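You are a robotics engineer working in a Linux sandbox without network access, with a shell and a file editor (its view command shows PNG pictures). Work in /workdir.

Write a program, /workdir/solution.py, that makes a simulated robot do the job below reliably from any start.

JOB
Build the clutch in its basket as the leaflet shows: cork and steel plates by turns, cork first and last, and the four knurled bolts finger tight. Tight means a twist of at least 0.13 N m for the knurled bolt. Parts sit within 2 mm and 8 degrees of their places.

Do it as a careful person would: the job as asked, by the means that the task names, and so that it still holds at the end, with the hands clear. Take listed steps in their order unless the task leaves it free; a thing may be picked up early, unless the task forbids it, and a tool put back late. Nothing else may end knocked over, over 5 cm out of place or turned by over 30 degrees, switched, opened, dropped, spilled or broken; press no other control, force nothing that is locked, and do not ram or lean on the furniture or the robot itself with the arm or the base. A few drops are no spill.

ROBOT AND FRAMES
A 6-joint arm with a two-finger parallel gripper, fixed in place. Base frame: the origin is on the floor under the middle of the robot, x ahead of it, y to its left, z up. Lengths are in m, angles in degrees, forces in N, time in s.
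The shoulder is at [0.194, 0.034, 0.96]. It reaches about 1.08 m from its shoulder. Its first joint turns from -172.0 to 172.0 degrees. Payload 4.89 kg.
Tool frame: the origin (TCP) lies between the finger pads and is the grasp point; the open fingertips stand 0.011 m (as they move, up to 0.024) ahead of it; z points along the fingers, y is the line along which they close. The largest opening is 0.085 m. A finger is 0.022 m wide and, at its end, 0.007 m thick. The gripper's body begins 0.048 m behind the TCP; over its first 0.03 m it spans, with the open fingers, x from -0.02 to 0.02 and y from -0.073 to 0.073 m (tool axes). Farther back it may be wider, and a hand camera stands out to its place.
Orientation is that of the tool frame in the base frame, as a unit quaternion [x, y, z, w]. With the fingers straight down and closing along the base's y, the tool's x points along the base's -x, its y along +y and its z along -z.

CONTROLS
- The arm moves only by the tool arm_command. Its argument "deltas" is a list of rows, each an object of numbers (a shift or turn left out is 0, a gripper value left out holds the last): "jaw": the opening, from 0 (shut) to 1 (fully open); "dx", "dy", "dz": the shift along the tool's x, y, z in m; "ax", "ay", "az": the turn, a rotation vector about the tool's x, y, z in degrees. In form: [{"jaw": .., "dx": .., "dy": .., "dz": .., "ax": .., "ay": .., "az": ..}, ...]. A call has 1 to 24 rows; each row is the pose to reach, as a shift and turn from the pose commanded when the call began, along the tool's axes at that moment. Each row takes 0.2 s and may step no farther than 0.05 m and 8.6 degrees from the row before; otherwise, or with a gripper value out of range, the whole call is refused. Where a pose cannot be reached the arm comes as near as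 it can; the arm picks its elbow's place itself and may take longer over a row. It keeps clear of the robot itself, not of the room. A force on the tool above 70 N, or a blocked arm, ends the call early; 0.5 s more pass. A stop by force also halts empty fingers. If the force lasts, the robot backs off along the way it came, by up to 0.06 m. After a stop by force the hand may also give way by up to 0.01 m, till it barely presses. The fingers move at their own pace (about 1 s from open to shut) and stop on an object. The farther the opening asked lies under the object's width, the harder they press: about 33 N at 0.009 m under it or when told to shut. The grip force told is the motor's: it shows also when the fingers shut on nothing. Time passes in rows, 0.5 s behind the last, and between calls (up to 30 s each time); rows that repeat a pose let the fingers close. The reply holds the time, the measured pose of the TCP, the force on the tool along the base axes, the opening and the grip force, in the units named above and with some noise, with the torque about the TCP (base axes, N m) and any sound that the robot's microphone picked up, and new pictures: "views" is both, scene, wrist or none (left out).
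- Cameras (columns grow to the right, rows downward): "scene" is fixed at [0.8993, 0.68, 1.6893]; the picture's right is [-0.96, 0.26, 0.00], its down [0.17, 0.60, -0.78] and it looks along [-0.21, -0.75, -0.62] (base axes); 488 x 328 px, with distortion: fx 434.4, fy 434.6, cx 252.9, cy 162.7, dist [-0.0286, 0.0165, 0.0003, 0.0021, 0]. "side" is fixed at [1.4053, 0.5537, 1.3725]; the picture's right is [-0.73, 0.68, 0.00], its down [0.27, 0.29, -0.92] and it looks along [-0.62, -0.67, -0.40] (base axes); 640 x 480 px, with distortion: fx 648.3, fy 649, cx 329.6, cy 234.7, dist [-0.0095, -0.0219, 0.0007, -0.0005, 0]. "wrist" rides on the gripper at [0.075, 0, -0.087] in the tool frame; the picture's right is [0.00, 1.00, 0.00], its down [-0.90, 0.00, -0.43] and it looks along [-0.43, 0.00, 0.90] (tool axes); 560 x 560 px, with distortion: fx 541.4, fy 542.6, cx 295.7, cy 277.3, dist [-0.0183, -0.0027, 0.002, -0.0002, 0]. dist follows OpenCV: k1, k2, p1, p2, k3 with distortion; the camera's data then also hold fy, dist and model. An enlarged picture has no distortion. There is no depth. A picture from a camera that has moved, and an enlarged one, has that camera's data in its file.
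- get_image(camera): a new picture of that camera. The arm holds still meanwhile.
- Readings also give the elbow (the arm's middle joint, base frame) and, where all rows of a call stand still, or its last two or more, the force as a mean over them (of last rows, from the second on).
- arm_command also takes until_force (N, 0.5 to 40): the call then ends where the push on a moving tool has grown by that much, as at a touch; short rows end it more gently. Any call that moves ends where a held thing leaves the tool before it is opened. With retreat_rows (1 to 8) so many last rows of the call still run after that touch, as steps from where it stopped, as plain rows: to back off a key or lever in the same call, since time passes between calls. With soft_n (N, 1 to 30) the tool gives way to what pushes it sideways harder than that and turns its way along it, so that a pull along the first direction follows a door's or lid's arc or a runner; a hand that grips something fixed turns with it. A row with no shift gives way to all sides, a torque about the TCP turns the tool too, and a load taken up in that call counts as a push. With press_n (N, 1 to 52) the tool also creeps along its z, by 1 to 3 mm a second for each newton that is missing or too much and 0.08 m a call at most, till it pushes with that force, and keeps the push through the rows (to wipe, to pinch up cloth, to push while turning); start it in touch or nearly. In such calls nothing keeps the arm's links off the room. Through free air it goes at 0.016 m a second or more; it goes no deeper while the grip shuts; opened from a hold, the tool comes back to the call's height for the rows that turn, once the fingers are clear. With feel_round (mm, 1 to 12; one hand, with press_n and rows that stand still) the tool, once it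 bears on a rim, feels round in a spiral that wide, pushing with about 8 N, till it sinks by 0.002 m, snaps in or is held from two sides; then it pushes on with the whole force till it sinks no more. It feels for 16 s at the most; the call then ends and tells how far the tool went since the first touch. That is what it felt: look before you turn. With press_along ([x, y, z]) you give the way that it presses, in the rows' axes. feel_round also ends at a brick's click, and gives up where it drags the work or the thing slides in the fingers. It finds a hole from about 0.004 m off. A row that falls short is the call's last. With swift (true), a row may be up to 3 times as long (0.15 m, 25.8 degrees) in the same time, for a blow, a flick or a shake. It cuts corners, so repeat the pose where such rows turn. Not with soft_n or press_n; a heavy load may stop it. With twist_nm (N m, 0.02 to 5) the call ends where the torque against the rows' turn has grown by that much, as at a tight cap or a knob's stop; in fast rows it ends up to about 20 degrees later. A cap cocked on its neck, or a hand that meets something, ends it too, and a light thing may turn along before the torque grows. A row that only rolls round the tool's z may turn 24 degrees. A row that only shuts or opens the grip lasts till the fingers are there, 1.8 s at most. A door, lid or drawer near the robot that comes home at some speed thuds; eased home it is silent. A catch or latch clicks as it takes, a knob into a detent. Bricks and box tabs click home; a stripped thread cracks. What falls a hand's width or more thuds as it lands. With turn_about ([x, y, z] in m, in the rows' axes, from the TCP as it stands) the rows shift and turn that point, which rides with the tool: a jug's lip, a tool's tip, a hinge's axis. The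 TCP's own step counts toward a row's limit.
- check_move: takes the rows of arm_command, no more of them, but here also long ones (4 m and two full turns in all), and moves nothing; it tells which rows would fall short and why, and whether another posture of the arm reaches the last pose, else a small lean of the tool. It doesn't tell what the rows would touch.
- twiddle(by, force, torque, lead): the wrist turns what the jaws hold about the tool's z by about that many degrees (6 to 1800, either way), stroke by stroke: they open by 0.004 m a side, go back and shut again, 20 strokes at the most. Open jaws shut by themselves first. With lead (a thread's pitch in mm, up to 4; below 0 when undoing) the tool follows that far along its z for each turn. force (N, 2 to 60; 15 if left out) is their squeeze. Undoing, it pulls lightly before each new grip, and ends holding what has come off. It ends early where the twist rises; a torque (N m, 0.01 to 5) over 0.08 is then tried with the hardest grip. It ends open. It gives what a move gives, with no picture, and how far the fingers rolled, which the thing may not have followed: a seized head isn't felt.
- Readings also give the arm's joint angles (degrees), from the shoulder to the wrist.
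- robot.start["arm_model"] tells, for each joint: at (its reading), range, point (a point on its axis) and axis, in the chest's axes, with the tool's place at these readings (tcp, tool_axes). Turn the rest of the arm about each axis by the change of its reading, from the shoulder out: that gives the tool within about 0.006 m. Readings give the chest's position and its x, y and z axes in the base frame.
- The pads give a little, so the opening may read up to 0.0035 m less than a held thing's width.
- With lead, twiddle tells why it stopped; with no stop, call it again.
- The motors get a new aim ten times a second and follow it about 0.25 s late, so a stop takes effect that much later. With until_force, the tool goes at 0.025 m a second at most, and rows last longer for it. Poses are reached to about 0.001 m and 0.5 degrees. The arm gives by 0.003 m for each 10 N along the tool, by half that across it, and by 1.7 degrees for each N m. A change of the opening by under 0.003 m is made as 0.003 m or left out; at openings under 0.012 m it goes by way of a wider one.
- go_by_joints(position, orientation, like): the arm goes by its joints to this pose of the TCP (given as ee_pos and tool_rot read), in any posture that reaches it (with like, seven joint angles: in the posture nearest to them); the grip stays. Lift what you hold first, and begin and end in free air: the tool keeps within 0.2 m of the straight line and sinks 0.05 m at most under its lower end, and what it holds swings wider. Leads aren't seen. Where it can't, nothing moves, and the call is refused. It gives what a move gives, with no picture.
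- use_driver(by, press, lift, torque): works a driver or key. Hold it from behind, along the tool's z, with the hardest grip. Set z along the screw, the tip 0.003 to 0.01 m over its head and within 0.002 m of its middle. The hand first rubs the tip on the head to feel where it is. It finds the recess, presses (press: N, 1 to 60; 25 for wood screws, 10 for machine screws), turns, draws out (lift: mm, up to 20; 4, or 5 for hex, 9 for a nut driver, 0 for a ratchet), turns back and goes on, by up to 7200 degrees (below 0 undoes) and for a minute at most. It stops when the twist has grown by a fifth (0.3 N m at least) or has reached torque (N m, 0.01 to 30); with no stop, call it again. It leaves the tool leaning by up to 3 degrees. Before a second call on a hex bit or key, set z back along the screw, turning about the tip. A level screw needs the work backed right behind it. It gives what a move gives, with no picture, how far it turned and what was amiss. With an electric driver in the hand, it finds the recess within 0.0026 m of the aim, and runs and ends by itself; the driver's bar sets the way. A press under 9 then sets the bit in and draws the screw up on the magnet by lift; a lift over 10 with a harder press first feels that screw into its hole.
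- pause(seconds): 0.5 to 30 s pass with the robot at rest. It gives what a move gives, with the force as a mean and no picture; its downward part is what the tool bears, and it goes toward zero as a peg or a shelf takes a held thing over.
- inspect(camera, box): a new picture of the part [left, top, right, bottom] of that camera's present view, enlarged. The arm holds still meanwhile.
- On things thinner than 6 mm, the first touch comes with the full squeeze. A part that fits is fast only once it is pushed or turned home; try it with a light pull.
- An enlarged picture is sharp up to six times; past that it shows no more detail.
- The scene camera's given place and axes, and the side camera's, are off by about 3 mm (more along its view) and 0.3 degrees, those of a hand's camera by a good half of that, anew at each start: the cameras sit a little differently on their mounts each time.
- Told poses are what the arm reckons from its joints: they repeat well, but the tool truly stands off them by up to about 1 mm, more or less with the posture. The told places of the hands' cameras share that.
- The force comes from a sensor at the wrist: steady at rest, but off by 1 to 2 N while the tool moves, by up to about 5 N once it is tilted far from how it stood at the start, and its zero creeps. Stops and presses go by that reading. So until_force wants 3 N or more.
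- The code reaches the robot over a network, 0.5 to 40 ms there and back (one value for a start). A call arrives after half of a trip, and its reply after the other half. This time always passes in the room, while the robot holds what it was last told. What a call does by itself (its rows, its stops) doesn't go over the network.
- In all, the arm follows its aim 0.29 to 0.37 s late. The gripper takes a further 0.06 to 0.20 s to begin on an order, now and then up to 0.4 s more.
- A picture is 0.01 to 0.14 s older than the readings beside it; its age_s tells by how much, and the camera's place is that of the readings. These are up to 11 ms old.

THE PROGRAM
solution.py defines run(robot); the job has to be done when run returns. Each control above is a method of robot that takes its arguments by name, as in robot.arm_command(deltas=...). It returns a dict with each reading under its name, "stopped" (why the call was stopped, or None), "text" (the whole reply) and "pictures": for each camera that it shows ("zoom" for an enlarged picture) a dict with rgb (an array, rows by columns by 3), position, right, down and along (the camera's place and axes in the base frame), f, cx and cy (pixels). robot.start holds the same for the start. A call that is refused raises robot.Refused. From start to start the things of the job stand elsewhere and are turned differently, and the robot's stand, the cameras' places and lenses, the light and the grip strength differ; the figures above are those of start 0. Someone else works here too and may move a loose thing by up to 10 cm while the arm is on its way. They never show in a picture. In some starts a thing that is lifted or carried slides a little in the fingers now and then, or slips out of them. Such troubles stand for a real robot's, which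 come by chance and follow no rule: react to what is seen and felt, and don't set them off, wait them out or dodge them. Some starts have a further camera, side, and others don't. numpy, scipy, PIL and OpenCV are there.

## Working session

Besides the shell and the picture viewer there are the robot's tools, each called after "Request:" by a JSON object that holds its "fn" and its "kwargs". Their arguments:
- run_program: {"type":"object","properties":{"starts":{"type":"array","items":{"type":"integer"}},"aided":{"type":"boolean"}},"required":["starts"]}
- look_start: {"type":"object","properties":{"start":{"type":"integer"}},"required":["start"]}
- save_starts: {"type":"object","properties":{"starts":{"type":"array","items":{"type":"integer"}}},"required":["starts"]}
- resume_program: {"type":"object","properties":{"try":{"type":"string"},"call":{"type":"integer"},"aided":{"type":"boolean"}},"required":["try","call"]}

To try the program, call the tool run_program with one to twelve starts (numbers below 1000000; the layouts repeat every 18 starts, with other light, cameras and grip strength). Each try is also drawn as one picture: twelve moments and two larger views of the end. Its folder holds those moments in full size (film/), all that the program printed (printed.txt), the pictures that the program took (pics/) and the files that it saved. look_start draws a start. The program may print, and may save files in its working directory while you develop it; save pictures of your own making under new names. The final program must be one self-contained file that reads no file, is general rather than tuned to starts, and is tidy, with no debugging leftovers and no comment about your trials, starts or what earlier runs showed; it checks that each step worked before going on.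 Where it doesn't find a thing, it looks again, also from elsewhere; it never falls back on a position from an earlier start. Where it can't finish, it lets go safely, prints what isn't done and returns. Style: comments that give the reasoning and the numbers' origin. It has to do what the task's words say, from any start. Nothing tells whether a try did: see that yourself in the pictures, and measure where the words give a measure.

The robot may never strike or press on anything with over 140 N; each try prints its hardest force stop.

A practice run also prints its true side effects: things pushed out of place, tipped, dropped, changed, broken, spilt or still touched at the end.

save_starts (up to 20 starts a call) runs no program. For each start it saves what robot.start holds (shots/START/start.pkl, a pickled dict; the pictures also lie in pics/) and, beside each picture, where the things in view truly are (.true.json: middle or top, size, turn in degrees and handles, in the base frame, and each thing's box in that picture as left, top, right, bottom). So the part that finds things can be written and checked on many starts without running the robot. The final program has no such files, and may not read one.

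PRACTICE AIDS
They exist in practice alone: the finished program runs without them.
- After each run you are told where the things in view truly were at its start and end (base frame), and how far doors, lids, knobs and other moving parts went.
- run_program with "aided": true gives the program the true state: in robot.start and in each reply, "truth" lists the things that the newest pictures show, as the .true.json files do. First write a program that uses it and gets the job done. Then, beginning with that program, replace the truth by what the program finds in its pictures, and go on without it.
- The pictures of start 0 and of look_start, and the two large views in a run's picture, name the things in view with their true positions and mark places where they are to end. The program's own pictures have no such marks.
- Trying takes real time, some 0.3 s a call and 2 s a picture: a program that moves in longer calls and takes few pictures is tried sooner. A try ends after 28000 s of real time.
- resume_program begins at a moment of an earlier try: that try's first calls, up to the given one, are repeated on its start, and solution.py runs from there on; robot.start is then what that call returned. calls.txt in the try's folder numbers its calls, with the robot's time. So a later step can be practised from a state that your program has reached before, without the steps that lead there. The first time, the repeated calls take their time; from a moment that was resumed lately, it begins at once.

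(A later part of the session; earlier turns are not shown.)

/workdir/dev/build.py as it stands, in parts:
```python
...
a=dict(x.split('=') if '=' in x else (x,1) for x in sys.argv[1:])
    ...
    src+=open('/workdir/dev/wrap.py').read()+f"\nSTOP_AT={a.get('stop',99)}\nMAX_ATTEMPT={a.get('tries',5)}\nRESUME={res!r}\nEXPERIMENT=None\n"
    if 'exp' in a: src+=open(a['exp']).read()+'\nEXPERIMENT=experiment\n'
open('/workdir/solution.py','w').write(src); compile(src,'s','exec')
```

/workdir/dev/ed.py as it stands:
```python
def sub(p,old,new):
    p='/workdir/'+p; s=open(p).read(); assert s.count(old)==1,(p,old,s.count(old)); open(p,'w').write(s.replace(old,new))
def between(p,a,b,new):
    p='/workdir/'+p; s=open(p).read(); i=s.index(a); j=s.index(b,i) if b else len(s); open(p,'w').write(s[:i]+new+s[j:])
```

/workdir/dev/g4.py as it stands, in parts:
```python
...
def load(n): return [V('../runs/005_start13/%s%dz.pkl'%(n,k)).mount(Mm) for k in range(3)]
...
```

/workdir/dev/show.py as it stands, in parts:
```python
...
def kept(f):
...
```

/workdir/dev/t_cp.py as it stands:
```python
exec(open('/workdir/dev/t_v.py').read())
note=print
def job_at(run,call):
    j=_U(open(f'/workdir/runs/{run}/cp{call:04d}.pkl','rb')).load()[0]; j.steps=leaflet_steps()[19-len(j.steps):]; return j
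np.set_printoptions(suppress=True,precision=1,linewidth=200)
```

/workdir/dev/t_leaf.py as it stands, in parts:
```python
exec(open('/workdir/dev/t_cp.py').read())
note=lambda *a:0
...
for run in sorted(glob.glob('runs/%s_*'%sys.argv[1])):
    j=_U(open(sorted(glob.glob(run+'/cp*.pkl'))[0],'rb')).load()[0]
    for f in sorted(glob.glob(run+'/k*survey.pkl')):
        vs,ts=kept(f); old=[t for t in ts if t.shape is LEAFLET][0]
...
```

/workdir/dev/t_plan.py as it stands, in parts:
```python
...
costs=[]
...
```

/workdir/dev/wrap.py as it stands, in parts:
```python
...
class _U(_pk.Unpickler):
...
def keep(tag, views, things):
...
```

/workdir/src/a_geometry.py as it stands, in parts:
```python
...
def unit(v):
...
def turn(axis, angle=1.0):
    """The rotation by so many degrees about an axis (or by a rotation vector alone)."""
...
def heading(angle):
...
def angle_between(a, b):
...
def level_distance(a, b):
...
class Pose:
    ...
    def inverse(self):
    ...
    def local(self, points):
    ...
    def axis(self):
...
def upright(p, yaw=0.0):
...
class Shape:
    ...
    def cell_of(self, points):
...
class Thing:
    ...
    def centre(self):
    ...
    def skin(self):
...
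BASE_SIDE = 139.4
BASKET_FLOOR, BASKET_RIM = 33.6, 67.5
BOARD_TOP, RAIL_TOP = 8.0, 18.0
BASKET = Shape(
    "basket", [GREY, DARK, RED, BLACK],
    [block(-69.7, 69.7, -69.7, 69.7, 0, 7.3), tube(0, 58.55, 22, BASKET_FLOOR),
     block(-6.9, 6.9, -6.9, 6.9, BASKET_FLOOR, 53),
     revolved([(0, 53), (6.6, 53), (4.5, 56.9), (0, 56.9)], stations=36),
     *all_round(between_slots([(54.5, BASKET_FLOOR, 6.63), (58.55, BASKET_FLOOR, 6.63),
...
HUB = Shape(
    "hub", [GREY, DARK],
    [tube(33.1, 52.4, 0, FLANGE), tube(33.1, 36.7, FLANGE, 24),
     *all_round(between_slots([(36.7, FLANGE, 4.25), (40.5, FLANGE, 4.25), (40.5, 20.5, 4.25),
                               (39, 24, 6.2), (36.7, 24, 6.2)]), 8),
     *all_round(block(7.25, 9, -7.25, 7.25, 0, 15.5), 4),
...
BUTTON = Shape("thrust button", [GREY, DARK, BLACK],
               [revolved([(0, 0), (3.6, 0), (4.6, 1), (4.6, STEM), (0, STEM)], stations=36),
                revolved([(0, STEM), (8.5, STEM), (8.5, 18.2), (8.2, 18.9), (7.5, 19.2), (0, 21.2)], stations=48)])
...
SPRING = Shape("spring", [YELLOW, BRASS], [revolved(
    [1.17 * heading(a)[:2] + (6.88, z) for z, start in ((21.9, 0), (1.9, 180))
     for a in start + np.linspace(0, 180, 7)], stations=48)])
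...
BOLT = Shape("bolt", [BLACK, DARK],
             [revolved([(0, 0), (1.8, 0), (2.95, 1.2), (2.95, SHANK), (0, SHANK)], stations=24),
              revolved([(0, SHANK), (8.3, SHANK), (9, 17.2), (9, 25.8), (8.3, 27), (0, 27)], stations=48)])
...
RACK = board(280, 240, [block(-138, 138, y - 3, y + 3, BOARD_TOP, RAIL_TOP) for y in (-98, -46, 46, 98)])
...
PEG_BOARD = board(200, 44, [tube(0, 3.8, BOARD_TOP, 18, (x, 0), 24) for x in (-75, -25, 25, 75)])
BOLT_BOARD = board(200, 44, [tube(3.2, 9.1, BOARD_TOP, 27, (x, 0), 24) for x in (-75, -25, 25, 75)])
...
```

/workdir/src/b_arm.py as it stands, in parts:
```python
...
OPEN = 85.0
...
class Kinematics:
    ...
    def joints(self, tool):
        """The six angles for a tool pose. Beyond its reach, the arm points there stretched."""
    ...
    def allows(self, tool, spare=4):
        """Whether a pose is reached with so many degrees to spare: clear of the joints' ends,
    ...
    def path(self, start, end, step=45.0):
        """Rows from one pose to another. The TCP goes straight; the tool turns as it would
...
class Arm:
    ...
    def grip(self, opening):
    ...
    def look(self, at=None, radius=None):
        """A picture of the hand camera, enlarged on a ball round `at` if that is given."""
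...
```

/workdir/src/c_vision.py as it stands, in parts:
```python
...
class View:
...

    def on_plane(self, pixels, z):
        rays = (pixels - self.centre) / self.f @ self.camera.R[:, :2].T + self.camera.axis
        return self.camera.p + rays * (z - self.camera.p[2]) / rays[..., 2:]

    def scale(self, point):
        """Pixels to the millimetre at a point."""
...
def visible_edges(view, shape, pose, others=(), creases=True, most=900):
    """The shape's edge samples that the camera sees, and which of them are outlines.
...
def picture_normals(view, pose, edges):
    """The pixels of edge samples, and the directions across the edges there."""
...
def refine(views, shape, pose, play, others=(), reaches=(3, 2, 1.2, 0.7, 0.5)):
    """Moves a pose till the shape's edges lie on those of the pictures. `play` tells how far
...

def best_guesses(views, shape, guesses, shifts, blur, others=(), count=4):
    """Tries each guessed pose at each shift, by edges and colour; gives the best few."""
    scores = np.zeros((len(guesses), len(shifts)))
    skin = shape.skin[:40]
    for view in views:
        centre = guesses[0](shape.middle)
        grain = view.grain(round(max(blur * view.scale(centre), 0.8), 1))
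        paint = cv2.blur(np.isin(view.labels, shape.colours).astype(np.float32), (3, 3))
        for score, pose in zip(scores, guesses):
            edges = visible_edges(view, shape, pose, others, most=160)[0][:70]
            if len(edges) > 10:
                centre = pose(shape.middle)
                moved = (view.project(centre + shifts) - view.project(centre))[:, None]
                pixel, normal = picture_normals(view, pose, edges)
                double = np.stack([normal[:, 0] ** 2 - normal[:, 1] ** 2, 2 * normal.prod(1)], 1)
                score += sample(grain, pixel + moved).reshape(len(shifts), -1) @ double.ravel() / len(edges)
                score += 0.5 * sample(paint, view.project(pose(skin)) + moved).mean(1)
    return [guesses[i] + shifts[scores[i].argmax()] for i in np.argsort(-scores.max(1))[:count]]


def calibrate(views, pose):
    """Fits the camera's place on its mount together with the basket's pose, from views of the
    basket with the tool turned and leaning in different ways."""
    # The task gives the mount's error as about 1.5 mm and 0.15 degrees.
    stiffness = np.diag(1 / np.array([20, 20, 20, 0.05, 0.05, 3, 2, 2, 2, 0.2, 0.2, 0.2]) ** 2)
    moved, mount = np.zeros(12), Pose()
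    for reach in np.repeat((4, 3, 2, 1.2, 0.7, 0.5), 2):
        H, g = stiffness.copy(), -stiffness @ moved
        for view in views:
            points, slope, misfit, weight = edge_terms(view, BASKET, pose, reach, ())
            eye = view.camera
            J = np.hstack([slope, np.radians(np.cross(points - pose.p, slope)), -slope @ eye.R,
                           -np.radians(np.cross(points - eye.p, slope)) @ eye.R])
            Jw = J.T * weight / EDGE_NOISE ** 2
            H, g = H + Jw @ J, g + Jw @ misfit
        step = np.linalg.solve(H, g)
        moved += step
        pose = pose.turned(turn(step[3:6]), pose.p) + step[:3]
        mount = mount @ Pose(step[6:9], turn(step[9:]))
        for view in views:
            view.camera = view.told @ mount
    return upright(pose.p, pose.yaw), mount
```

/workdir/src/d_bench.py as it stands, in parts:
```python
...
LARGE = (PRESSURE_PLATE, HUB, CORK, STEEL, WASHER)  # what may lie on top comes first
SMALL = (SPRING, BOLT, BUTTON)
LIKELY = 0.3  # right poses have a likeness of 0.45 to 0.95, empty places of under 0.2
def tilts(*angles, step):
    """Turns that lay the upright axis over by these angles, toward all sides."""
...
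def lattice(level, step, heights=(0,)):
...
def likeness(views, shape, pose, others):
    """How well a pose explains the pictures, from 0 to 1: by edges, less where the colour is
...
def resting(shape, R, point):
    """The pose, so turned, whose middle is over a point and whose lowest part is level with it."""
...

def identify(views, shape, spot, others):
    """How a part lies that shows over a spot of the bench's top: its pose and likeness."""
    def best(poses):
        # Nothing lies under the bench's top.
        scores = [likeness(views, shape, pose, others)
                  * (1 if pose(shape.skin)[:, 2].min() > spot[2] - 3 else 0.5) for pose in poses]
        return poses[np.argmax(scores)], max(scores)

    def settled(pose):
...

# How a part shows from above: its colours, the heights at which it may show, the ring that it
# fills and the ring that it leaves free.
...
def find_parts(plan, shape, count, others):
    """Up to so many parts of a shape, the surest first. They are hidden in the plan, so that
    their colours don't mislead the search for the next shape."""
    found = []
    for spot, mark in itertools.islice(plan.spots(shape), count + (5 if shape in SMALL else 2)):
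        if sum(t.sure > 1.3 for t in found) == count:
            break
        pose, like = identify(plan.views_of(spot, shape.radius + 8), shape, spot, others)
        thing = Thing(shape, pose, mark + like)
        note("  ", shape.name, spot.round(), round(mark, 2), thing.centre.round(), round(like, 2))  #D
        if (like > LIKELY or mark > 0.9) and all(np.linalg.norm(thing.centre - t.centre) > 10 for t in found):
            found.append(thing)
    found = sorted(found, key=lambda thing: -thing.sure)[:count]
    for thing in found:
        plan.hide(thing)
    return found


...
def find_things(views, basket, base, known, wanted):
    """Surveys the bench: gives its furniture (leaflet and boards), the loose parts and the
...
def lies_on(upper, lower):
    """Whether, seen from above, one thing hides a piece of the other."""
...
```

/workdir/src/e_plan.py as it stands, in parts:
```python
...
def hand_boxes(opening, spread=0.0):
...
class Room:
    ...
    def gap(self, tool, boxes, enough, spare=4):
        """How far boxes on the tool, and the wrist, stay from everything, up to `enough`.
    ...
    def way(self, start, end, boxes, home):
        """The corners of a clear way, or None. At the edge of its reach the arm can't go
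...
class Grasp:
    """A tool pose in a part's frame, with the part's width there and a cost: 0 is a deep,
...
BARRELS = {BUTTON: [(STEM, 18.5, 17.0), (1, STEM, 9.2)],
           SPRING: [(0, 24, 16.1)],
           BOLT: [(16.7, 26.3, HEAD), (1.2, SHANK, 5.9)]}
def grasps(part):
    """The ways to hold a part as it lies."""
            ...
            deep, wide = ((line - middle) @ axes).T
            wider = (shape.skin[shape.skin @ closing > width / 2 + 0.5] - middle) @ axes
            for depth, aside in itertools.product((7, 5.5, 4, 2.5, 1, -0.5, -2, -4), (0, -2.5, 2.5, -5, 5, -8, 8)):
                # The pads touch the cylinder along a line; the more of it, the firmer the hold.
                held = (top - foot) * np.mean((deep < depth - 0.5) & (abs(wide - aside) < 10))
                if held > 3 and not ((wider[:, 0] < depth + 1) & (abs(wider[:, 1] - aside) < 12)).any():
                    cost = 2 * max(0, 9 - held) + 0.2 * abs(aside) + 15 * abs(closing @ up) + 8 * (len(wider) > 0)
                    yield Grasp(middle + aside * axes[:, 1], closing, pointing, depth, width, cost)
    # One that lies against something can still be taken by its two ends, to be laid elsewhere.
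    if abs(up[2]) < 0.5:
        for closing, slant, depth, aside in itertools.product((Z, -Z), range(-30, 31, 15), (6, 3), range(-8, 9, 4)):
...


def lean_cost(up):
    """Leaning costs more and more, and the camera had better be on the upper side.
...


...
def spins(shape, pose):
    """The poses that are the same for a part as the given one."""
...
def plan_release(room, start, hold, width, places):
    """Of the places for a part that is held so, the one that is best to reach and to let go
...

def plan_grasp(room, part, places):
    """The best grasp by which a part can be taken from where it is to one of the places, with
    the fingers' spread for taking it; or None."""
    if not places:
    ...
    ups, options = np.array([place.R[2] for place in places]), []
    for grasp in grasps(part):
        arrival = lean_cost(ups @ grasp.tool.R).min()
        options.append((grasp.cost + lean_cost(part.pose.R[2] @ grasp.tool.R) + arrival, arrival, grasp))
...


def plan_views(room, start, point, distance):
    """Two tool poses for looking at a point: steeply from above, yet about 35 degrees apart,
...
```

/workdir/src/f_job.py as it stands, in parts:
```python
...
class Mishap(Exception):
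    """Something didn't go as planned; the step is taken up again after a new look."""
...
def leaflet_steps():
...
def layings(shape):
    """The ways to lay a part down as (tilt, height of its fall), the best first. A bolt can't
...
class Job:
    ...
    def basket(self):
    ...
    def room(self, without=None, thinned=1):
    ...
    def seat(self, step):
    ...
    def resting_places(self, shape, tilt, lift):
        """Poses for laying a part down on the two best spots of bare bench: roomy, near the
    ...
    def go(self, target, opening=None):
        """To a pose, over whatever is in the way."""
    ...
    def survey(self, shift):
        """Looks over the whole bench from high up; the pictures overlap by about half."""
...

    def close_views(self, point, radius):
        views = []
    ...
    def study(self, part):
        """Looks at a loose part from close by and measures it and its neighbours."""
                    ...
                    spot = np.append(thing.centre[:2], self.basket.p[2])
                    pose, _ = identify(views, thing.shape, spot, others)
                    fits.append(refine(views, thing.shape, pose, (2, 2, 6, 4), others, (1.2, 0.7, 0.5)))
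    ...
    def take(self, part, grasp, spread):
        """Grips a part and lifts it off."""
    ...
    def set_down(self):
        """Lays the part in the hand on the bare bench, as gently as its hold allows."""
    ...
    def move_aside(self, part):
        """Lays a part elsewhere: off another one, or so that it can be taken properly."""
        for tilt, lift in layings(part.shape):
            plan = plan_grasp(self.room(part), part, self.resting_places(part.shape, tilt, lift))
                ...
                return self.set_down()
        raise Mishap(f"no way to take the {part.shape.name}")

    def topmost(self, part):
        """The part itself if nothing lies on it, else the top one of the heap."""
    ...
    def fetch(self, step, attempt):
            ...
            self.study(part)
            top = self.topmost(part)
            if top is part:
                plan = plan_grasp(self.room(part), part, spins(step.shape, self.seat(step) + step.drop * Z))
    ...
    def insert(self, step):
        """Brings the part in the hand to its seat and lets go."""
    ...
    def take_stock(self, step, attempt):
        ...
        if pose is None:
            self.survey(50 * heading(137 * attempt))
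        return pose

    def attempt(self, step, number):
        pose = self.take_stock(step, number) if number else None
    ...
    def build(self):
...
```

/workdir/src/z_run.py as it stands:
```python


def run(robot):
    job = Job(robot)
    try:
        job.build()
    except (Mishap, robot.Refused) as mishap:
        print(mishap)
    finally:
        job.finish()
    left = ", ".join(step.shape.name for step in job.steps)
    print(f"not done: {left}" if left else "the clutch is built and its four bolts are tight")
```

```bash
cd /workdir && python3 - <<'E'
import sys; sys.path.insert(0,'dev')
from ed import *
between('src/d_bench.py','    patch = np.uint8(ndimage.binary_fill_holes(patch))','    if not len(points):','''    parts, _ = ndimage.label(ndimage.binary_opening(patch, np.ones((9, 9))))
    large = plan.CELL ** 2 * np.bincount(parts.ravel()) > 1.5 * np.pi * HUB.radius ** 2
    # Its drawings, in the parts' own colours, leave holes in the paper.
    whole = ndimage.binary_opening(ndimage.binary_fill_holes(patch), np.ones((9, 9)))
    points = plan.CELL * (np.argwhere(ndimage.binary_propagation(large[parts] & (parts > 0), mask=whole)) - plan.size / 2)
''')
E
python3 dev/t_leaf.py 027 | awk '{print}' | grep -E "start10|start17"; cat dev/t_find.py; cat dev/t_plan.py
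```

```text
start10/k001 [ 762.1 -654.2] 140.0 | [ 762.1 -654.2] 140.0 0.53
start10/k060 [ 789.8 -621.4] 139.9 | [ 762.  -654.1] 140.0 0.79
start17/k001 [ 821.4 -462.6] 121.0 | [ 821.9 -462.8] 120.5 0.75
start17/k020 [ 821.4 -463.2] 120.6 | [ 819.9 -464. ] 121.0 0.65
start17/k044 [ 820.9 -463.5] 120.9 | [ 820.1 -463.9] 121.0 0.64
start17/k062 [ 819.9 -464.1] 120.9 | [ 819.9 -464. ] 121.0 0.66
start17/k065 [ 856.3 -442.3] 121.0 | [ 821.4 -462.6] 121.0 0.66
exec(open('/workdir/dev/load.py').read())
import time
note=print if '-v' in sys.argv else lambda *a:0
NAMES={'thrust washer':WASHER,'clutch hub':HUB,'pressure plate':PRESSURE_PLATE,'cork plate':CORK,'steel plate':STEEL,'thrust button':BUTTON,'clutch spring':SPRING,'knurled bolt':BOLT}
wanted={WASHER:1,HUB:1,PRESSURE_PLATE:1,CORK:4,STEEL:3,BUTTON:1,SPRING:4,BOLT:4}
def recal(i):
    import os
    d=survey(i); f=f'/tmp/cal{i}.pkl'
    if not os.path.exists(f):
        b,m=calibrate(d['cal'],d['basket']); b2,m2=b,m
        for v in d['cal']: v.camera=v.told
        b,m=calibrate(d['cal'],b); pickle.dump((b.p,b.R,m.p,m.R),open(f,'wb'))
    bp,bR,mp,mR=pickle.load(open(f,'rb')); d['basket']=Pose(bp,bR); d['mount']=Pose(mp,mR)
    cast=np.median([v.own_cast() for v in d['survey']],0)
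    for v in d['cal']+d['survey']+[d['first']]: v.camera=v.told@d['mount']; v.cast=cast
    return d
def draw(d,things,k=1.2):
    b=d['basket']; xs=np.arange(-330,260,1/k); ys=np.arange(-650,650,1/k)
    P=b(np.stack([*np.meshgrid(xs,ys,indexing='ij'),np.full((len(xs),len(ys)),12)],-1))
    out=np.zeros(P.shape,np.float32); best=np.full(P.shape[:2],1e9)
    for v in d['survey']+[d['first']]:
        px=v.project(P); ok=v.frames(px)&(sample(v.labels,px)>0)
        c=np.where(ok,np.linalg.norm(P-v.camera.p,axis=2),2e9); m=c<best
        out[m]=sample(v.rgb,px)[m]; best[m]=c[m]
    im=bgr(out)
    for t in things:
        for p in b.local(t.pose(t.shape.edges[(t.shape.edges[:,2]*t.shape.edges[:,3]).sum(1)<.5,0])): cv2.circle(im,(int((p[1]+650)*k),int((p[0]+330)*k)),0,(255,0,255) if t.shape in wanted else (255,0,0),-1)
    return im
if __name__=='__main__':
  ims=[]
  for i in [int(a) for a in sys.argv[1:] if a[0]!='-']:
    d=recal(i); t0=time.time(); b=d['basket']
    fur,loose,bare=find_things(d['survey']+[d['first']],b,np.array([60.,0,0]),[Thing(BASKET,b)],wanted)
    s=''
    for t in truth(i):
        sh=NAMES[t['name']]; c=[x for x in loose if x.shape is sh]
        if not c: s+=f' MISSING {sh.name};'; continue
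        x=min(c,key=lambda x:np.linalg.norm(x.centre-t['p'])); e=np.linalg.norm(x.centre-t['p']); tl=angle_between(x.pose.axis,Z)
        if sh in SMALL: e=level_distance(x.centre,t['p'])/2; tl=t['tilt']
        else: e/=2; tl=t['tilt']+(tl-t['tilt'])/2.5
        if e>3 or abs(tl-t['tilt'])>4: s+=f" {sh.name} {(x.centre-t['p']).round(1)} tilt {tl:.0f}/{t['tilt']};"
    print(i,'%.1fs'%(time.time()-t0),len(fur),[sum(x.shape is sh for x in loose) for sh in wanted],s,[round(float(x.sure),2) for x in loose if x.shape in SMALL],flush=True)
    if '-p' in sys.argv: ims.append(draw(d,fur+loose))
  if ims: cv2.imwrite('pics/m1.png',np.vstack(ims))
__name__='x'
exec(open('/workdir/dev/t_find.py').read())
import types,os
costs=[]
def note(*a):
    if a[0]=='   grasp cost': costs.append(a[1])
for i in [int(a) for a in sys.argv[1:] if a[0]!='-']:
    d=recal(i); b=d['basket']
    job=Job(types.SimpleNamespace(start=pickle.load(open(f'/workdir/shots/{i}/start.pkl','rb'))))
    job.groups[BASKET]=Thing(BASKET,b)
    job.furniture,job.loose,job.bare=find_things(d['survey']+[d['first']],b,np.array([60.,0,0]),[Thing(BASKET,b)],wanted)
    for t in job.loose: t.pose=levelled(t.shape,t.pose)
    out=[]; t0=time.time(); tm=0
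    for step in job.steps:
        for _ in range(3):
            parts=sorted((t for t in job.loose if t.shape is step.shape),key=lambda t:(job.topmost(t) is not t,-t.sure))
            if not parts: out.append('NONE '+step.shape.name); break
            part=parts[0]; top=job.topmost(part); t1=time.time()
            if top is part:
                plan=plan_grasp(job.room(part),part,spins(step.shape,job.seat(step)+step.drop*Z)); tm=max(tm,time.time()-t1)
                if plan:
                    if costs[-1]>58 or step.shape in LARGE and costs[-1]>12: out.append(f'{step.shape.name} {costs[-1]}')
                    job.loose.remove(part); break
            t1=time.time()
            places=job.resting_places(top.shape,*((90,1) if top.shape in SMALL else (0,4)))
            plan=plan_grasp(job.room(top),top,places); tm=max(tm,time.time()-t1)
            out.append(f"ASIDE[{top.shape.name}{'' if top is part else ' on '+part.shape.name} {b.local(top.centre).round()} tilt {angle_between(top.pose.axis,Z):.0f} cost {costs[-1] if places else 'noplace'}]")
            if not plan: out.append('FAIL'); job.loose.remove(part); break
            _,place=plan_release(job.room(top),top.pose@plan[0].tool,plan[0].tool,plan[0].width,places); top.pose=place
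        pose=job.seat(step)+(-6*Z if step.shape is BOLT else 0*Z)
        if step.shape is HUB: job.groups[HUB]=Thing(HUB,pose)
        else:
            g,bl=job.groups[step.guide],job.built[step.guide]; bl.append(Thing(step.shape,g.pose.inverse()@pose)); g.shape=step.guide.carrying(bl,(PRESSURE_PLATE,BOLT))
    print(i,f'{time.time()-t0:.0f}s max {tm:.0f}s','clear',round(max(c for p,c in job.bare)),'; '.join(out),flush=True)
```

```bash
cd /workdir && cat > dev/t_surv.py <<'E'
exec(open('/workdir/dev/t_cp.py').read())
import re
def note(*a):
    if a[1] in sys.argv[2].replace('_',' ').split(','): print('   ',a[3],a[4],a[5],end=';')
for run in sorted(glob.glob('runs/%s*'%sys.argv[1])):
    cps=[(int(c[-8:-4]),)+_U(open(c,'rb')).load() for c in sorted(glob.glob(run+'/cp*.pkl'))]
    for f in sorted(glob.glob(run+'/k*survey.pkl')):
        k=int(f[-14:-11]); j=([c for c in cps if c[2]<k] or cps[:1])[-1][1]; j.steps=leaflet_steps()[19-len(j.steps):]
        vs,ts=kept(f); print(f[9:-11],end='')
        wanted=collections.Counter(s.shape for s in j.steps)
        if BUTTON in wanted or 'button' not in sys.argv[2]: find_things(vs,j.basket,j.arm.kinematics.base,j.clutch,wanted)
        print()
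E
sed -i 's/if sum(t.sure > 1.3 for t in found) == count:/if sum(t.sure > 1.6 for t in found) == count:/' src/d_bench.py; python3 dev/t_surv.py 027 thrust_button | cut -c1-230
```

```text
start1/k001    0.84 [ 502. -503.  747.] 0.32;
start1/k053    0.85 [ 501. -502.  748.] 0.32;
start1/k055    0.82 [ 502. -503.  746.] 0.36;
start1/k065    0.87 [ 416. -504.  750.] 0.37;
start1/k071    0.92 [ 781. -111.  759.] 0.33;
start10/k001    1.0 [ 469. -842.  751.] 0.64;
start10/k060    0.81 [888. -63. 754.] 0.32;
start14/k001    1.0 [ 562. -526.  762.] 0.43;
start14/k060    0.9 [ 707. -415.  753.] 0.37;
start14/k093
start14/k101
start14/k103
start14/k105
start14/k107
start16/k001    1.0 [ 735. -544.  757.] 0.61;
start16/k058    0.91 [ 522. -705.  751.] 0.38;
start16/k062    0.92 [ 519. -705.  748.] 0.36;
start16/k075    0.9 [  83. -829.  750.] 0.31;
start17/k001    1.0 [ 316. -388.  757.] 0.45;
start17/k020    0.98 [ 315. -389.  758.] 0.48;
start17/k044    0.78 [ 294. -365.  750.] 0.81;
start17/k062    0.81 [ 294. -365.  749.] 0.81;
start17/k065    0.84 [ 294. -364.  749.] 0.79;
start2/k001    0.8 [ 632. -522.  748.] 0.63;
start2/k054    0.86 [ 632. -522.  748.] 0.78;
start5/k001    1.0 [ 330. -492.  757.] 0.49;
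start5/k078
start6/k001    1.0 [ 642. -670.  754.] 0.62;
start6/k053    1.0 [ 642. -669.  750.] 0.59;    0.65 [ 641. -669.  750.] 0.59;
start6/k078
```

```bash
cd /workdir && python3 - <<'E'
import sys; sys.path.insert(0,'dev')
from ed import *
between('src/c_vision.py','def best_guesses(','def calibrate(','''def best_guesses(views, shape, guesses, shifts, blur, others=(), count=4):
    """Tries each guessed pose at each shift (the same for all, or a set for each), by edges
    and colour; gives the best few."""
    shifts = np.broadcast_to(shifts, (len(guesses), *np.shape(shifts)[-2:]))
    scores = np.zeros(shifts.shape[:2])
    for view in views:
        grain = view.grain(round(max(blur * view.scale(guesses[0](shape.middle)), 0.8), 1))
        paint = cv2.blur(np.isin(view.labels, shape.colours).astype(np.float32), (3, 3))
        for score, pose, its_shifts in zip(scores, guesses, shifts):
            edges = visible_edges(view, shape, pose, others, most=160)[0][:70]
            if len(edges) > 10:
                _, normal = picture_normals(view, pose, edges)
                double = np.stack([normal[:, 0] ** 2 - normal[:, 1] ** 2, 2 * normal.prod(1)], 1)
                grains = view.sample_shifted(grain, pose(edges[:, 0]), its_shifts)
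                score += grains.reshape(len(score), -1) @ np.float32(double.ravel()) / len(edges)
                score += 0.5 * view.sample_shifted(paint, pose(shape.skin[:40]), its_shifts).mean(1)
    return [guesses[i] + shifts[i, scores[i].argmax()] for i in np.argsort(-scores.max(1))[:count]]


''')
sub('src/c_vision.py','''    def on_plane(self, pixels, z):''','''    def sample_shifted(self, image, points, shifts):
        """An image's values at the points (columns) after each shift (rows); 0 out of its frame."""
        points, shifts = (np.float32(v @ self.matrix.T).T for v in (self.camera.local(points), shifts @ self.camera.R))
        u, v, depth = points[:, None] + shifts[:, :, None]
        return cv2.remap(image, u / depth, v / depth, cv2.INTER_LINEAR)

    def on_plane(self, pixels, z):''')
between('src/d_bench.py','def identify(views, shape, spot, others):','# How a part shows from above','''def small_tilts(shape):
    return tilts(0, 22, 48, 70, 90, step=21) + ([] if shape is SPRING else tilts(112, 180, step=30))


def settled(views, shape, pose, others):
    """The pose that fits the pictures, from a rough one whose turn about its axis is unknown."""
    if shape in SMALL:
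        return refine(views, shape, pose, (3, 3, 12, 12), others, (2, 1.2, 0.7))
    pose = refine(views, shape, pose, (4, 5, 6, 0.1), others, (4, 2.6))
    if shape.period:
        turned = [pose @ upright(0 * Z, a) for a in np.arange(0, shape.period, 3)]
        pose, = best_guesses(views, shape, turned, lattice(1, 1), 1.0, others, 1)
    return refine(views, shape, pose, (3, 4, 4, 4), others, (2, 1.2, 0.7))


def identify(views, shape, spot, others):
    """How a part lies that shows over a spot of the bench's top: its likeness and pose."""
    def fit(guess):
        pose = settled(views, shape, guess, others)
        sunk = pose(shape.skin)[:, 2].min() < spot[2] - 3
        return likeness(views, shape, pose, others) * (0.5 if sunk else 1), pose

    if shape in SMALL:
        guesses = [resting(shape, R, spot) for R in small_tilts(shape)]
        guesses = best_guesses(views, shape, guesses, lattice(7.5, 1.5, range(0, 23, 2)), 0.9, others, 6)
        return max(map(fit, guesses), key=first)
    fits = []
    for lying in (tilts(0, step=1), tilts(8, 17, step=8)):
        if all(like < 0.55 for like, _ in fits):
            guesses = [resting(shape, R, spot + Z * lift) for R in lying for lift in (0, BOARD_TOP, RAIL_TOP)]
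            fits += map(fit, best_guesses(views, shape, guesses, lattice(10, 2, (0, 3)), 1.6, others, len(fits) + 1))
    return max(fits, key=first)


def find_fallen(views, shape, basket, others):
    """How a part lies that fell on the clutch or against it: its likeness and pose. Every tilt
    of it is lowered over every spot till it touches one of the other, upright things."""
    half, small = 210, shape in SMALL
    cells = basket.p + lattice(half, 1)
    tops = [thing.pose.axis[2] * thing.shape.top[thing.shape.cell_of(thing.pose.local(cells))] + thing.pose.p[2]
            for thing in others]
    ground = np.max(tops, 0).clip(basket.p[2]).reshape(2 * half + 1, -1)

    def rise(points):
        i, j = np.moveaxis(np.int32(points[..., :2] - basket.p[:2] + half + 0.5).clip(0, 2 * half), -1, 0)
        return ground[i, j] - points[..., 2]

    def fit(guess):
        pose = settled(views, shape, guess, others)
        sunk = np.mean(rise(pose(shape.skin)) > 3) > 0.2
        return likeness(views, shape, pose, others) * (0.5 if sunk else 1), pose

    lying = small_tilts(shape) if small else tilts(0, 8, 17, 27, 39, 53, step=10)
    guesses = [resting(shape, R, basket(BASKET_RIM * Z)) for R in lying]
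    spots = lattice(70 + shape.radius, 2 if shape.radius < 20 else 3)
    shifts = [spots + np.outer(np.percentile(rise(spots[:, None] + pose(shape.skin[:100])), 98, 1), Z) for pose in guesses]
    return max(map(fit, best_guesses(views, shape, guesses, shifts, 1.2 if small else 2, count=14)), key=first)


''')
sub('src/d_bench.py','''        pose, like = identify(plan''','''        like, pose = identify(plan''')
sub('src/d_bench.py','''        if (like > LIKELY or mark > 0.9) and all(''','''        if thing.sure > 0.8 and all(''')
sub('src/f_job.py','''                    pose, _ = identify(''','''                    _, pose = identify(''')
sub('src/f_job.py','''    def close_views(self, point, radius):''','''    def missing(self):
        """The shapes of which fewer are known to lie about than are still needed."""
        return collections.Counter(step.shape for step in self.steps) \\
            - collections.Counter(thing.shape for thing in self.loose if thing.sure > 1.05)

    def search_clutch(self, shape):
        """Looks for a part that fell on the clutch, where the survey doesn't look."""
        views = self.close_views(self.basket(50 * Z), 75 + 1.5 * shape.radius)
        like, pose = find_fallen(views, shape, self.basket, self.clutch + self.furniture)
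        note("  fallen", shape.name, round(like, 2), self.basket.local(pose(shape.middle)).round(1), "tilt", round(angle_between(pose.axis, Z)))  #D
        keep("fallen", views, [Thing(shape, pose)])  #D
        if like > 0.45:
            self.loose = [thing for thing in self.loose
                          if thing.shape is not shape or level_distance(thing.centre, pose(shape.middle)) > shape.radius]
            self.loose.append(Thing(shape, pose, np.inf))

    def close_views(self, point, radius):''')
sub('src/f_job.py','''            self.survey(50 * heading(137 * attempt))
''','''            self.survey(50 * heading(137 * attempt))
            for shape in self.missing():
                self.search_clutch(shape)
''')
sub('src/f_job.py','''            top = self.topmost(part)
''','''            fallen = [thing for thing in self.loose if lies_on(thing, self.groups[BASKET])]
            top = self.topmost(fallen[0] if fallen else part)
''')
E
cat >> dev/wrap.py <<'E'
def _chaos(p):
    plain = Job.insert; seen = set()
    def insert(self, step):
        n = len(self.steps); rng = np.random.default_rng(int(abs(self.basket.p[0]) * 100) + 1000003 * n)
        if n not in seen and rng.random() < p and (not CHAOS_STEPS or 19 - n in CHAOS_STEPS):
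            seen.add(n); arm, load = self.arm, self.load
            _, place = plan_release(self.room(), arm.aim, load.pose.inverse(), arm.opening, spins(step.shape, self.seat(step) + step.drop * Z))
            clear = max(step.entry, max(t.skin[:, 2].max() for t in self.clutch) - self.seat(step).p[2]) + 14
            off = unit((arm.aim.p - self.basket.p) * [1, 1, 0]) * rng.uniform(5, 55)
            self.go((place + (clear - step.drop) * Z + off) @ load.pose.inverse()); arm.grip(arm.opening + 25); self.load = None
            note('  DROPPED', step.shape.name, (self.basket.R.T @ off).round()); raise Mishap('forced drop')
        return plain(self, step)
    Job.insert = insert
E
python3 - <<'E'
s=open('/workdir/dev/build.py').read()
s=s.replace("    if 'exp' in a:","    if 'noscrew' in a: src+='Job.screw=lambda self,step,bolt:bolt\\n'\n    if 'chaos' in a: src+=f\"CHAOS_STEPS=[{a.get('at','')}]\\n_chaos({a['chaos']})\\n\"\n    if 'exp' in a:")
open('/workdir/dev/build.py','w').write(s)
p='/workdir/dev/t_plan.py'; s=open(p).read()
s=s.replace("""            places=job.resting_places(top.shape,*((90,1) if top.shape in SMALL else (0,4)))
            plan=plan_grasp(job.room(top),top,places); tm=max(tm,time.time()-t1)
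""","""            for lay in layings(top.shape):
                places=job.resting_places(top.shape,*lay)
                plan=plan_grasp(job.room(top),top,places); tm=max(tm,time.time()-t1)
                if plan: break
""").replace("cost {costs[-1] if","{lay} w {plan and plan[0].width} cost {costs[-1] if")
open(p,'w').write(s)
E
(python3 dev/t_find.py 0 1 2 3 4 5 6 7 8 > /tmp/o1.txt 2>&1 &  python3 dev/t_find.py 9 10 11 12 13 14 15 16 17 > /tmp/o2.txt 2>&1; wait; cat /tmp/o1.txt /tmp/o2.txt | cut -c1-220)
```

```text
0 16.1s 6 [1, 1, 1, 4, 3, 1, 4, 4]  [1.83, 1.71, 1.65, 1.46, 1.88, 1.86, 1.76, 1.72, 1.52]
1 18.2s 6 [1, 1, 1, 4, 3, 1, 4, 4]  [1.92, 1.9, 1.73, 1.71, 1.75, 1.69, 1.67, 1.59, 1.17]
2 20.1s 6 [1, 1, 1, 4, 3, 1, 4, 4]  [1.86, 1.85, 1.74, 1.58, 1.69, 1.64, 1.64, 1.6, 1.35]
3 20.2s 6 [1, 1, 1, 4, 3, 1, 4, 4]  pressure plate [ 0.2 -1.3 -7.3] tilt 6/0; [1.88, 1.86, 1.86, 1.51, 1.8, 1.75, 1.74, 1.63, 1.46]
4 14.4s 6 [1, 1, 1, 4, 3, 1, 4, 4]  [1.78, 1.63, 1.63, 1.32, 1.77, 1.74, 1.71, 1.57, 1.62]
5 19.0s 6 [1, 1, 1, 4, 3, 1, 4, 4]  [1.91, 1.89, 1.79, 1.68, 1.75, 1.74, 1.74, 1.45, 1.54]
6 16.2s 6 [1, 1, 1, 4, 3, 1, 4, 4]  [1.75, 1.61, 1.55, 1.36, 1.93, 1.79, 1.79, 1.76, 1.58]
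7 18.2s 6 [1, 1, 1, 4, 3, 1, 4, 4]  [1.83, 1.77, 1.55, 1.42, 1.77, 1.68, 1.67, 1.66, 1.47]
8 18.0s 6 [1, 1, 1, 4, 3, 1, 4, 4]  [1.9, 1.75, 1.65, 1.52, 1.63, 1.62, 1.61, 1.51, 1.54]
9 12.3s 6 [1, 1, 1, 4, 3, 1, 4, 4]  [1.81, 1.74, 1.74, 1.5, 1.71, 1.67, 1.67, 1.66, 1.66]
10 15.3s 6 [1, 1, 1, 4, 3, 1, 4, 4]  [1.92, 1.9, 1.87, 1.65, 1.81, 1.74, 1.74, 1.7, 1.56]
11 12.8s 6 [1, 1, 1, 4, 3, 1, 4, 4]  [1.78, 1.64, 1.47, 1.45, 1.83, 1.8, 1.8, 1.64, 1.15]
12 20.0s 6 [1, 1, 1, 4, 3, 1, 4, 4]  [1.92, 1.91, 1.9, 1.55, 1.84, 1.83, 1.74, 1.69, 1.56]
13 18.6s 6 [1, 1, 1, 4, 3, 1, 4, 4]  [1.76, 1.57, 1.56, 1.35, 1.74, 1.73, 1.67, 1.57, 1.63]
14 15.9s 6 [1, 1, 1, 4, 3, 1, 4, 4]  spring [ 4.3 -4.8  1.1] tilt 0/0; [1.88, 1.81, 1.76, 1.63, 1.8, 1.75, 1.67, 1.66, 1.46]
15 17.4s 6 [1, 1, 1, 4, 3, 1, 4, 4]  [1.68, 1.61, 1.54, 1.44, 1.85, 1.76, 1.75, 1.66, 1.54]
16 20.3s 6 [1, 1, 1, 4, 3, 1, 4, 4]  [1.85, 1.83, 1.74, 1.65, 1.83, 1.77, 1.48, 1.3, 1.55]
17 13.7s 6 [1, 1, 1, 4, 3, 1, 4, 4]  [1.92, 1.91, 1.67, 1.52, 1.78, 1.77, 1.74, 1.7, 1.58]
```

```bash
cd /workdir && python3 - <<'E'
import sys; sys.path.insert(0,'dev')
from ed import *
between('src/f_job.py','''            parts = sorted((thing for thing in self.loose if thing.shape is step.shape),''','''        raise Mishap(f"the {step.shape.name} can't be taken properly")''','''            # What has fallen on the clutch comes first, whatever it is.
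            parts = [thing for thing in self.loose if thing.centre[2] > self.basket.p[2] + BASKET_FLOOR
                     and level_distance(thing.centre, self.basket.p) < BASE_SIDE / 2 + thing.shape.radius]
            parts = parts or sorted((thing for thing in self.loose if thing.shape is step.shape),
                                    key=lambda thing: (self.topmost(thing) is not thing, -thing.sure))
            if not parts:
                raise Mishap(f"no {step.shape.name} found")
            part = parts[attempt // 2 % len(parts)]  # one that gives trouble twice is left for later
            self.study(part)
            top = self.topmost(part)
            if top is not part:
                self.study(top)
            elif part.shape is step.shape:
                plan = plan_grasp(self.room(part), part, spins(step.shape, self.seat(step) + step.drop * Z))
                if plan:
                    return self.take(part, *plan)
            self.move_aside(top)
''')
E
(python3 dev/t_plan.py 0 1 2 3 4 5 6 7 8 > /tmp/o1.txt 2>&1 &  python3 dev/t_plan.py 9 10 11 12 13 14 15 16 17 > /tmp/o2.txt 2>&1; wait; cat /tmp/o1.txt /tmp/o2.txt | cut -c1-420)
```

```text
0 18s max 8s clear 122 
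1 34s max 16s clear 102 ASIDE[thrust button [ 86. -52.   8.] tilt 180 (90, 1) w 9.2 cost 65.3]; thrust button 68.4; ASIDE[bolt [ -5. 470.   8.] tilt 87 (90, 1) w 18.0 cost 5.4]; ASIDE[bolt [ 68. 470.   9.] tilt 93 (90, 1) w 5.9 cost 9.3]
2 29s max 14s clear 132 ASIDE[thrust button [ -71. -127.    9.] tilt 180 (90, 1) w 9.2 cost 65.7]; thrust button 72.1; bolt 60.1
3 20s max 9s clear 115 pressure plate 14.0; ASIDE[bolt [ 89. 500.   8.] tilt 89 (90, 1) w 18.0 cost 0.8]
4 14s max 2s clear 135 ASIDE[bolt [-35. 509.  10.] tilt 88 (90, 1) w 18.0 cost 0.7]; bolt 61.8
5 14s max 5s clear 135 ASIDE[pressure plate on steel plate [ -3. 253.  25.] tilt 2 (0, 1) w 22.7 cost 0.1]; bolt 69.2
6 14s max 2s clear 129 ASIDE[pressure plate on steel plate [ 39. 260.  23.] tilt 9 (0, 1) w 22.7 cost 0.8]; bolt 71.1; ASIDE[bolt [-40. 440.   8.] tilt 89 (90, 1) w 18.0 cost 1.1]
7 19s max 5s clear 139 ASIDE[bolt [ 21. 494.   6.] tilt 90 (90, 1) w 18.0 cost 1.0]; ASIDE[bolt [148. 446.  12.] tilt 93 (90, 1) w 5.9 cost 10.0]
8 10s max 2s clear 136 bolt 70.5
9 16s max 7s clear 155 bolt 58.1
10 20s max 4s clear 98 ASIDE[pressure plate on steel plate [-15. 261.  26.] tilt 2 (0, 1) w 22.7 cost 0.2]; ASIDE[bolt [ 88. 439.  16.] tilt 91 (90, 1) w 27.0 cost 11.0]; ASIDE[bolt [170. 438.  12.] tilt 89 (90, 1) w 27.0 cost 29.1]
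11 12s max 1s clear 160 ASIDE[pressure plate on steel plate [ 64. 260.  23.] tilt 10 (0, 1) w 22.7 cost 1.1]; ASIDE[bolt [-59. 446.   7.] tilt 90 (90, 1) w 18.0 cost 0.7]
12 15s max 3s clear 100 ASIDE[pressure plate on steel plate [ 15. 248.  25.] tilt 1 (0, 1) w 22.7 cost 0.1]; ASIDE[bolt [147. 497.  10.] tilt 89 (90, 1) w 18.0 cost 0.9]
13 92s max 67s clear 154 ASIDE[bolt [151. 425.  15.] tilt 9 (30, 1) w None cost 90]; FAIL
14 35s max 20s clear 172 ASIDE[pressure plate on steel plate [ 58. 254.  22.] tilt 10 (0, 1) w 22.7 cost 1.0]; ASIDE[bolt [172. 468.   7.] tilt 87 (30, 1) w None cost 90]; FAIL
15 15s max 6s clear 135 
16 12s max 1s clear 118 ASIDE[pressure plate [-33. 287.  21.] tilt 14 (0, 1) w 22.7 cost 10.2]; ASIDE[bolt [ 28. 472.   8.] tilt 89 (90, 1) w 18.0 cost 4.5]
17 34s max 22s clear 161 ASIDE[bolt [103. 451.   9.] tilt 88 (30, 1) w None cost 90]; FAIL
```

```bash
cd /workdir && cat > /tmp/a.py <<'E'
exec(open('/workdir/dev/t_cp.py').read())
j=job_at('027_start14',679); k=j.arm.kinematics
for part in j.loose:
    print(part.centre,j.basket.local(part.centre),part.pose.axis, j.basket.p[2])
    for lay in layings(BOLT)[:2]:
        p=plan_grasp(j.room(part),part,j.resting_places(BOLT,*lay)); print(p and (p[0].width,p[1]))
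        if p: break
    prev=j.arm.aim
    for tool in plan_views(j.room(thinned=4),j.arm.aim,part.centre,235):
        w=j.room(thinned=4).way(prev,tool,hand_boxes(OPEN),j.home); print(tool.p,k.joints(tool),w and [c.p for c in w]); prev=tool
    print(j.room(thinned=4).way(prev,j.home,hand_boxes(OPEN),j.home) is not None)
E
python3 /tmp/a.py 2>&1 | cut -c1-250; python3 dev/build.py noscrew chaos=0.35 at=13,14,17,18
```

```text
[ -24.4 -611.8  747. ] [231.8 499.6   7.6] [ 1.  -0.3  0. ] 739.681938029991
   grasp cost 7.8 of 5473
(18.0, 4.5)
[ -81.9 -644.9  856.6] [-121.3   49.9   60.6   71.2   70.9   21.9] [array([ 492.5, -421.6, 1044.7]), array([ -11.9, -644.9,  856.6]), array([ -81.9, -644.9,  856.6])]
[  33.  -578.6  856.6] [ -92.1   29.4  121.   176.8  125.3 -130.6] [array([ -11.9, -644.9,  856.6]), array([ 492.5, -421.6, 1044.7]), array([  33. , -578.6,  856.6])]
True
[ 191.8 -794.5  747.4] [-50.4 476.4   7.9] [ 0.8 -0.6 -0. ] 739.681938029991
   grasp cost 0.5 of 5470
(18.0, 4.5)
[ 182.5 -789.1  875.1] [-89.   50.8  55.  102.2  96.  -58.8] [array([ 182.5, -789.1,  875.1])]
[ 258.2 -794.5  857.1] [-74.3  64.5  37.9  88.2 131.  -68.9] [array([ 258.2, -794.5,  857.1])]
True
[  41.2 -630.3  756.1] [172.2 466.4  16.6] [ 0.3 -1.   0. ] 739.681938029991
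   grasp cost 90 of 5480
None
   grasp cost 90 of 5480
None
[  41.2 -619.5  883.8] [-103.6   27.9   92.8  113.9   91.6  -13.5] [array([  41.2, -619.5,  883.8])]
[  41.2 -696.6  865.8] [-100.2   65.5   28.3   51.3   96.9   -7.5] [array([  41.2, -696.6,  865.8])]
True
```

```bash
cd /workdir && cat > /tmp/a.py <<'E'
exec(open('/workdir/dev/t_cp.py').read())
j=job_at('027_start14',679); k=j.arm.kinematics
part=j.loose[2]; room=j.room(part)
for b in j.furniture:
    if b.shape is BOLT_BOARD: print('board',part.pose.local(b.pose(np.array([[x,0,17] for x in(-75,-25,25,75)]))), 'up',part.pose.R[2], b.pose.local(part.centre))
    if level_distance(b.pose.p,part.centre)<300: print(b.shape is BOLT_BOARD,b.shape is PEG_BOARD,b.shape is RACK,b.pose.p,b.pose.yaw)
C=collections.Counter()
for g in grasps(part):
    tool=part.pose@g.tool; bx=hand_boxes(g.width,2)
    if not k.allows(tool+70*Z) or not k.allows(tool): C[g.width,'reach']+=1; continue
    bad=tuple(i%3 if i<6 else i for i,b in enumerate(bx) if room.gap(tool,b[None],3)<0.3)
    C[g.width,tuple(sorted(set(bad)))]+=1
    if not bad: print(g.width,g.cost,lean_cost(tool.R[2]),room.gap(tool,bx,3))
for kk,v in sorted(C.items(),key=str): print(kk,v)
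E
python3 /tmp/a.py 2>&1 | cut -c1-250 | tail -50
```

```text
False False True [ 271.1 -523.8  738.8] -144.96454972798225
board [[ 83.7  32.3 100.1]
 [ 50.2  19.5  65.3]
 [ 16.6   6.7  30.5]
 [-16.9  -6.1  -4.3]] up [-0.4  0.9  0. ] [49.7  0.3 16.7]
True False False [  84.7 -654.3  739.4] 150.78740957172582
(18.0, 'reach') 1602
(18.0, (0, 1)) 2708
(18.0, (0, 1, 2)) 69
(18.0, (0, 1, 2, 6)) 94
(18.0, (0, 1, 2, 8)) 15
(18.0, (0, 1, 8)) 78
(18.0, (0,)) 16
(5.9, 'reach') 497
(5.9, (0, 1)) 300
(5.9, (0,)) 1
(np.float64(27.0), 'reach') 36
(np.float64(27.0), (0, 1)) 60
(np.float64(27.0), (0,)) 4
```

```bash
cd /workdir && python3 - <<'E'
import sys; sys.path.insert(0,'dev')
from ed import *
between('src/e_plan.py','    # One that lies against something','def lean_cost(','''

def rough_grasps(part):
    """The ways to pick up a small part that lies hemmed in: across it in any direction. It may
    turn as the fingers shut, so these serve only for laying it elsewhere."""
    shape, up = part.shape, part.pose.R[2]
    if shape in LARGE:
        return
    heavy = Z * np.mean(BARRELS[shape][0][:2])
    level = unit(np.cross(up, unit(np.cross(Z, up)) if abs(up[2]) < 0.9 else X))
    for a, slant, aside in itertools.product(range(0, 360, 10), range(-30, 31, 15), range(-6, 7, 3)):
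        closing = turn(up, a) @ level
        pointing = turn(closing, slant) @ -up
        sideways = np.cross(closing, pointing)
        across = (shape.skin[abs((shape.skin - heavy) @ sideways - aside) < 11] - heavy) @ closing
        point = heavy + aside * sideways + closing * (across.min() + across.max()) / 2
        for depth in 6, 3:
            width = np.ptp(across)
            yield Grasp(point, closing, pointing, depth, width, 10 - depth + abs(aside) + width / 2)


''')
sub('src/e_plan.py','''def plan_grasp(room, part, places):
    """The best grasp by which''','''def plan_grasp(room, part, choice, places):
    """The best grasp of a choice by which''')
sub('src/e_plan.py','''    for grasp in grasps(part):
        arrival''','''    for grasp in choice:
        arrival''')
sub('src/e_plan.py',''' a part can be taken from where it is to one of the places, with
    the fingers' spread''',''' a part can be taken from where it is to one of the
    places, with the fingers' spread''')
between('src/f_job.py','        for tilt, lift in layings(part.shape):','        raise Mishap(f"no way to take','''        room = self.room(part)
        for choice in list(grasps(part)), list(rough_grasps(part)):
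            for tilt, lift in layings(part.shape):
                plan = plan_grasp(room, part, choice, self.resting_places(part.shape, tilt, lift))
                if plan:
                    self.take(part, *plan)
                    return self.set_down()
''')
sub('src/f_job.py','''                plan = plan_grasp(self.room(part), part, spins(step.shape, self.seat(step) + step.drop * Z))
''','''                places = spins(step.shape, self.seat(step) + step.drop * Z)
                plan = plan_grasp(self.room(part), part, grasps(part), places)
''')
E
sed -n '/^def plan_grasp/,/^def plan_views/p' src/e_plan.py; sed -n '/    def take(self/,/    def holding/p' src/f_job.py | tail -28
```

```text
def plan_grasp(room, part, choice, places):
    """The best grasp of a choice by which a part can be taken from where it is to one of the
    places, with the fingers' spread for taking it; or None."""
    if not places:
        return None
    ups, options = np.array([place.R[2] for place in places]), []
    for grasp in choice:
        arrival = lean_cost(ups @ grasp.tool.R).min()
        options.append((grasp.cost + lean_cost(part.pose.R[2] @ grasp.tool.R) + arrival, arrival, grasp))
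    best_cost, best = 90, None
    for least, arrival, grasp in sorted(options, key=first):
        if least >= best_cost - 1:
            break
        tool = part.pose @ grasp.tool
        if not room.kinematics.allows(tool + 70 * Z):
            continue
        tight, spread = min((tightness(room.gap(tool, hand_boxes(grasp.width, spread), 3)) + extra, spread)
                            for spread, extra in ((4.5, 0), (2, 3)))
        if least + tight < best_cost - 1:
            cost = least + tight - arrival + plan_release(room, tool, grasp.tool, grasp.width, places)[0]
            if cost < best_cost:
                best_cost, best = cost, (grasp, spread)
    note("   grasp cost", round(best_cost, 1), "of", len(options))  #D
    return best


def plan_views(room, start, point, distance):
        part.pose = pose
        arm.correct(pose @ grasp.tool + up * rise, Z * fingertip(grasp.width), 1.5)
        short = arm.feel(-up * rise)
        if arm.reply["stopped"]:
            if short > 1.5:
                note("  blocked", short)  #D
                arm.shift(up * rise)
                raise Mishap(f"the fingers met something over the {shape.name}")
            arm.send([arm.aim + 2.5 * up, arm.aim + 0.4 * up, arm.aim + 0.4 * up])
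        arm.grip(0)
        note("  gripped", round(arm.opening, 1), "of", grasp.width, "short", round(short, 2), arm.reply["contact_force"], arm.reply["grasp_force"])  #D
        if not -4.5 < arm.opening - grasp.width < 2.5:
            arm.grip(max(arm.opening, grasp.width) + 2 * spread)
            arm.shift(up * (rise + 10))
            raise Mishap(f"the fingers missed the {shape.name}")
        self.loose.remove(part)
        held = arm.pose.inverse() @ pose
        if shape in SMALL and abs(held.axis[1]) < 0.5:
            # The pads have drawn its cylinder into their middle plane.
            middle = held(Z * grasp.tool(Z * (fingertip(grasp.width) - 4))[2])
            held = held.turned(swing(held.axis, held.axis * [1, 0, 1]), middle) + -Y * middle[1]
        if shape is SPRING and held.axis[2] > 0:
            held = flipped(shape, held)  # of its two like ends, the one toward the hand is the top
        self.load, self.load_width = Thing(shape, held), grasp.width
        arm.shift(Z * (20 if shape in SMALL else 12))
        self.check_grip()

    def holding(self):
```

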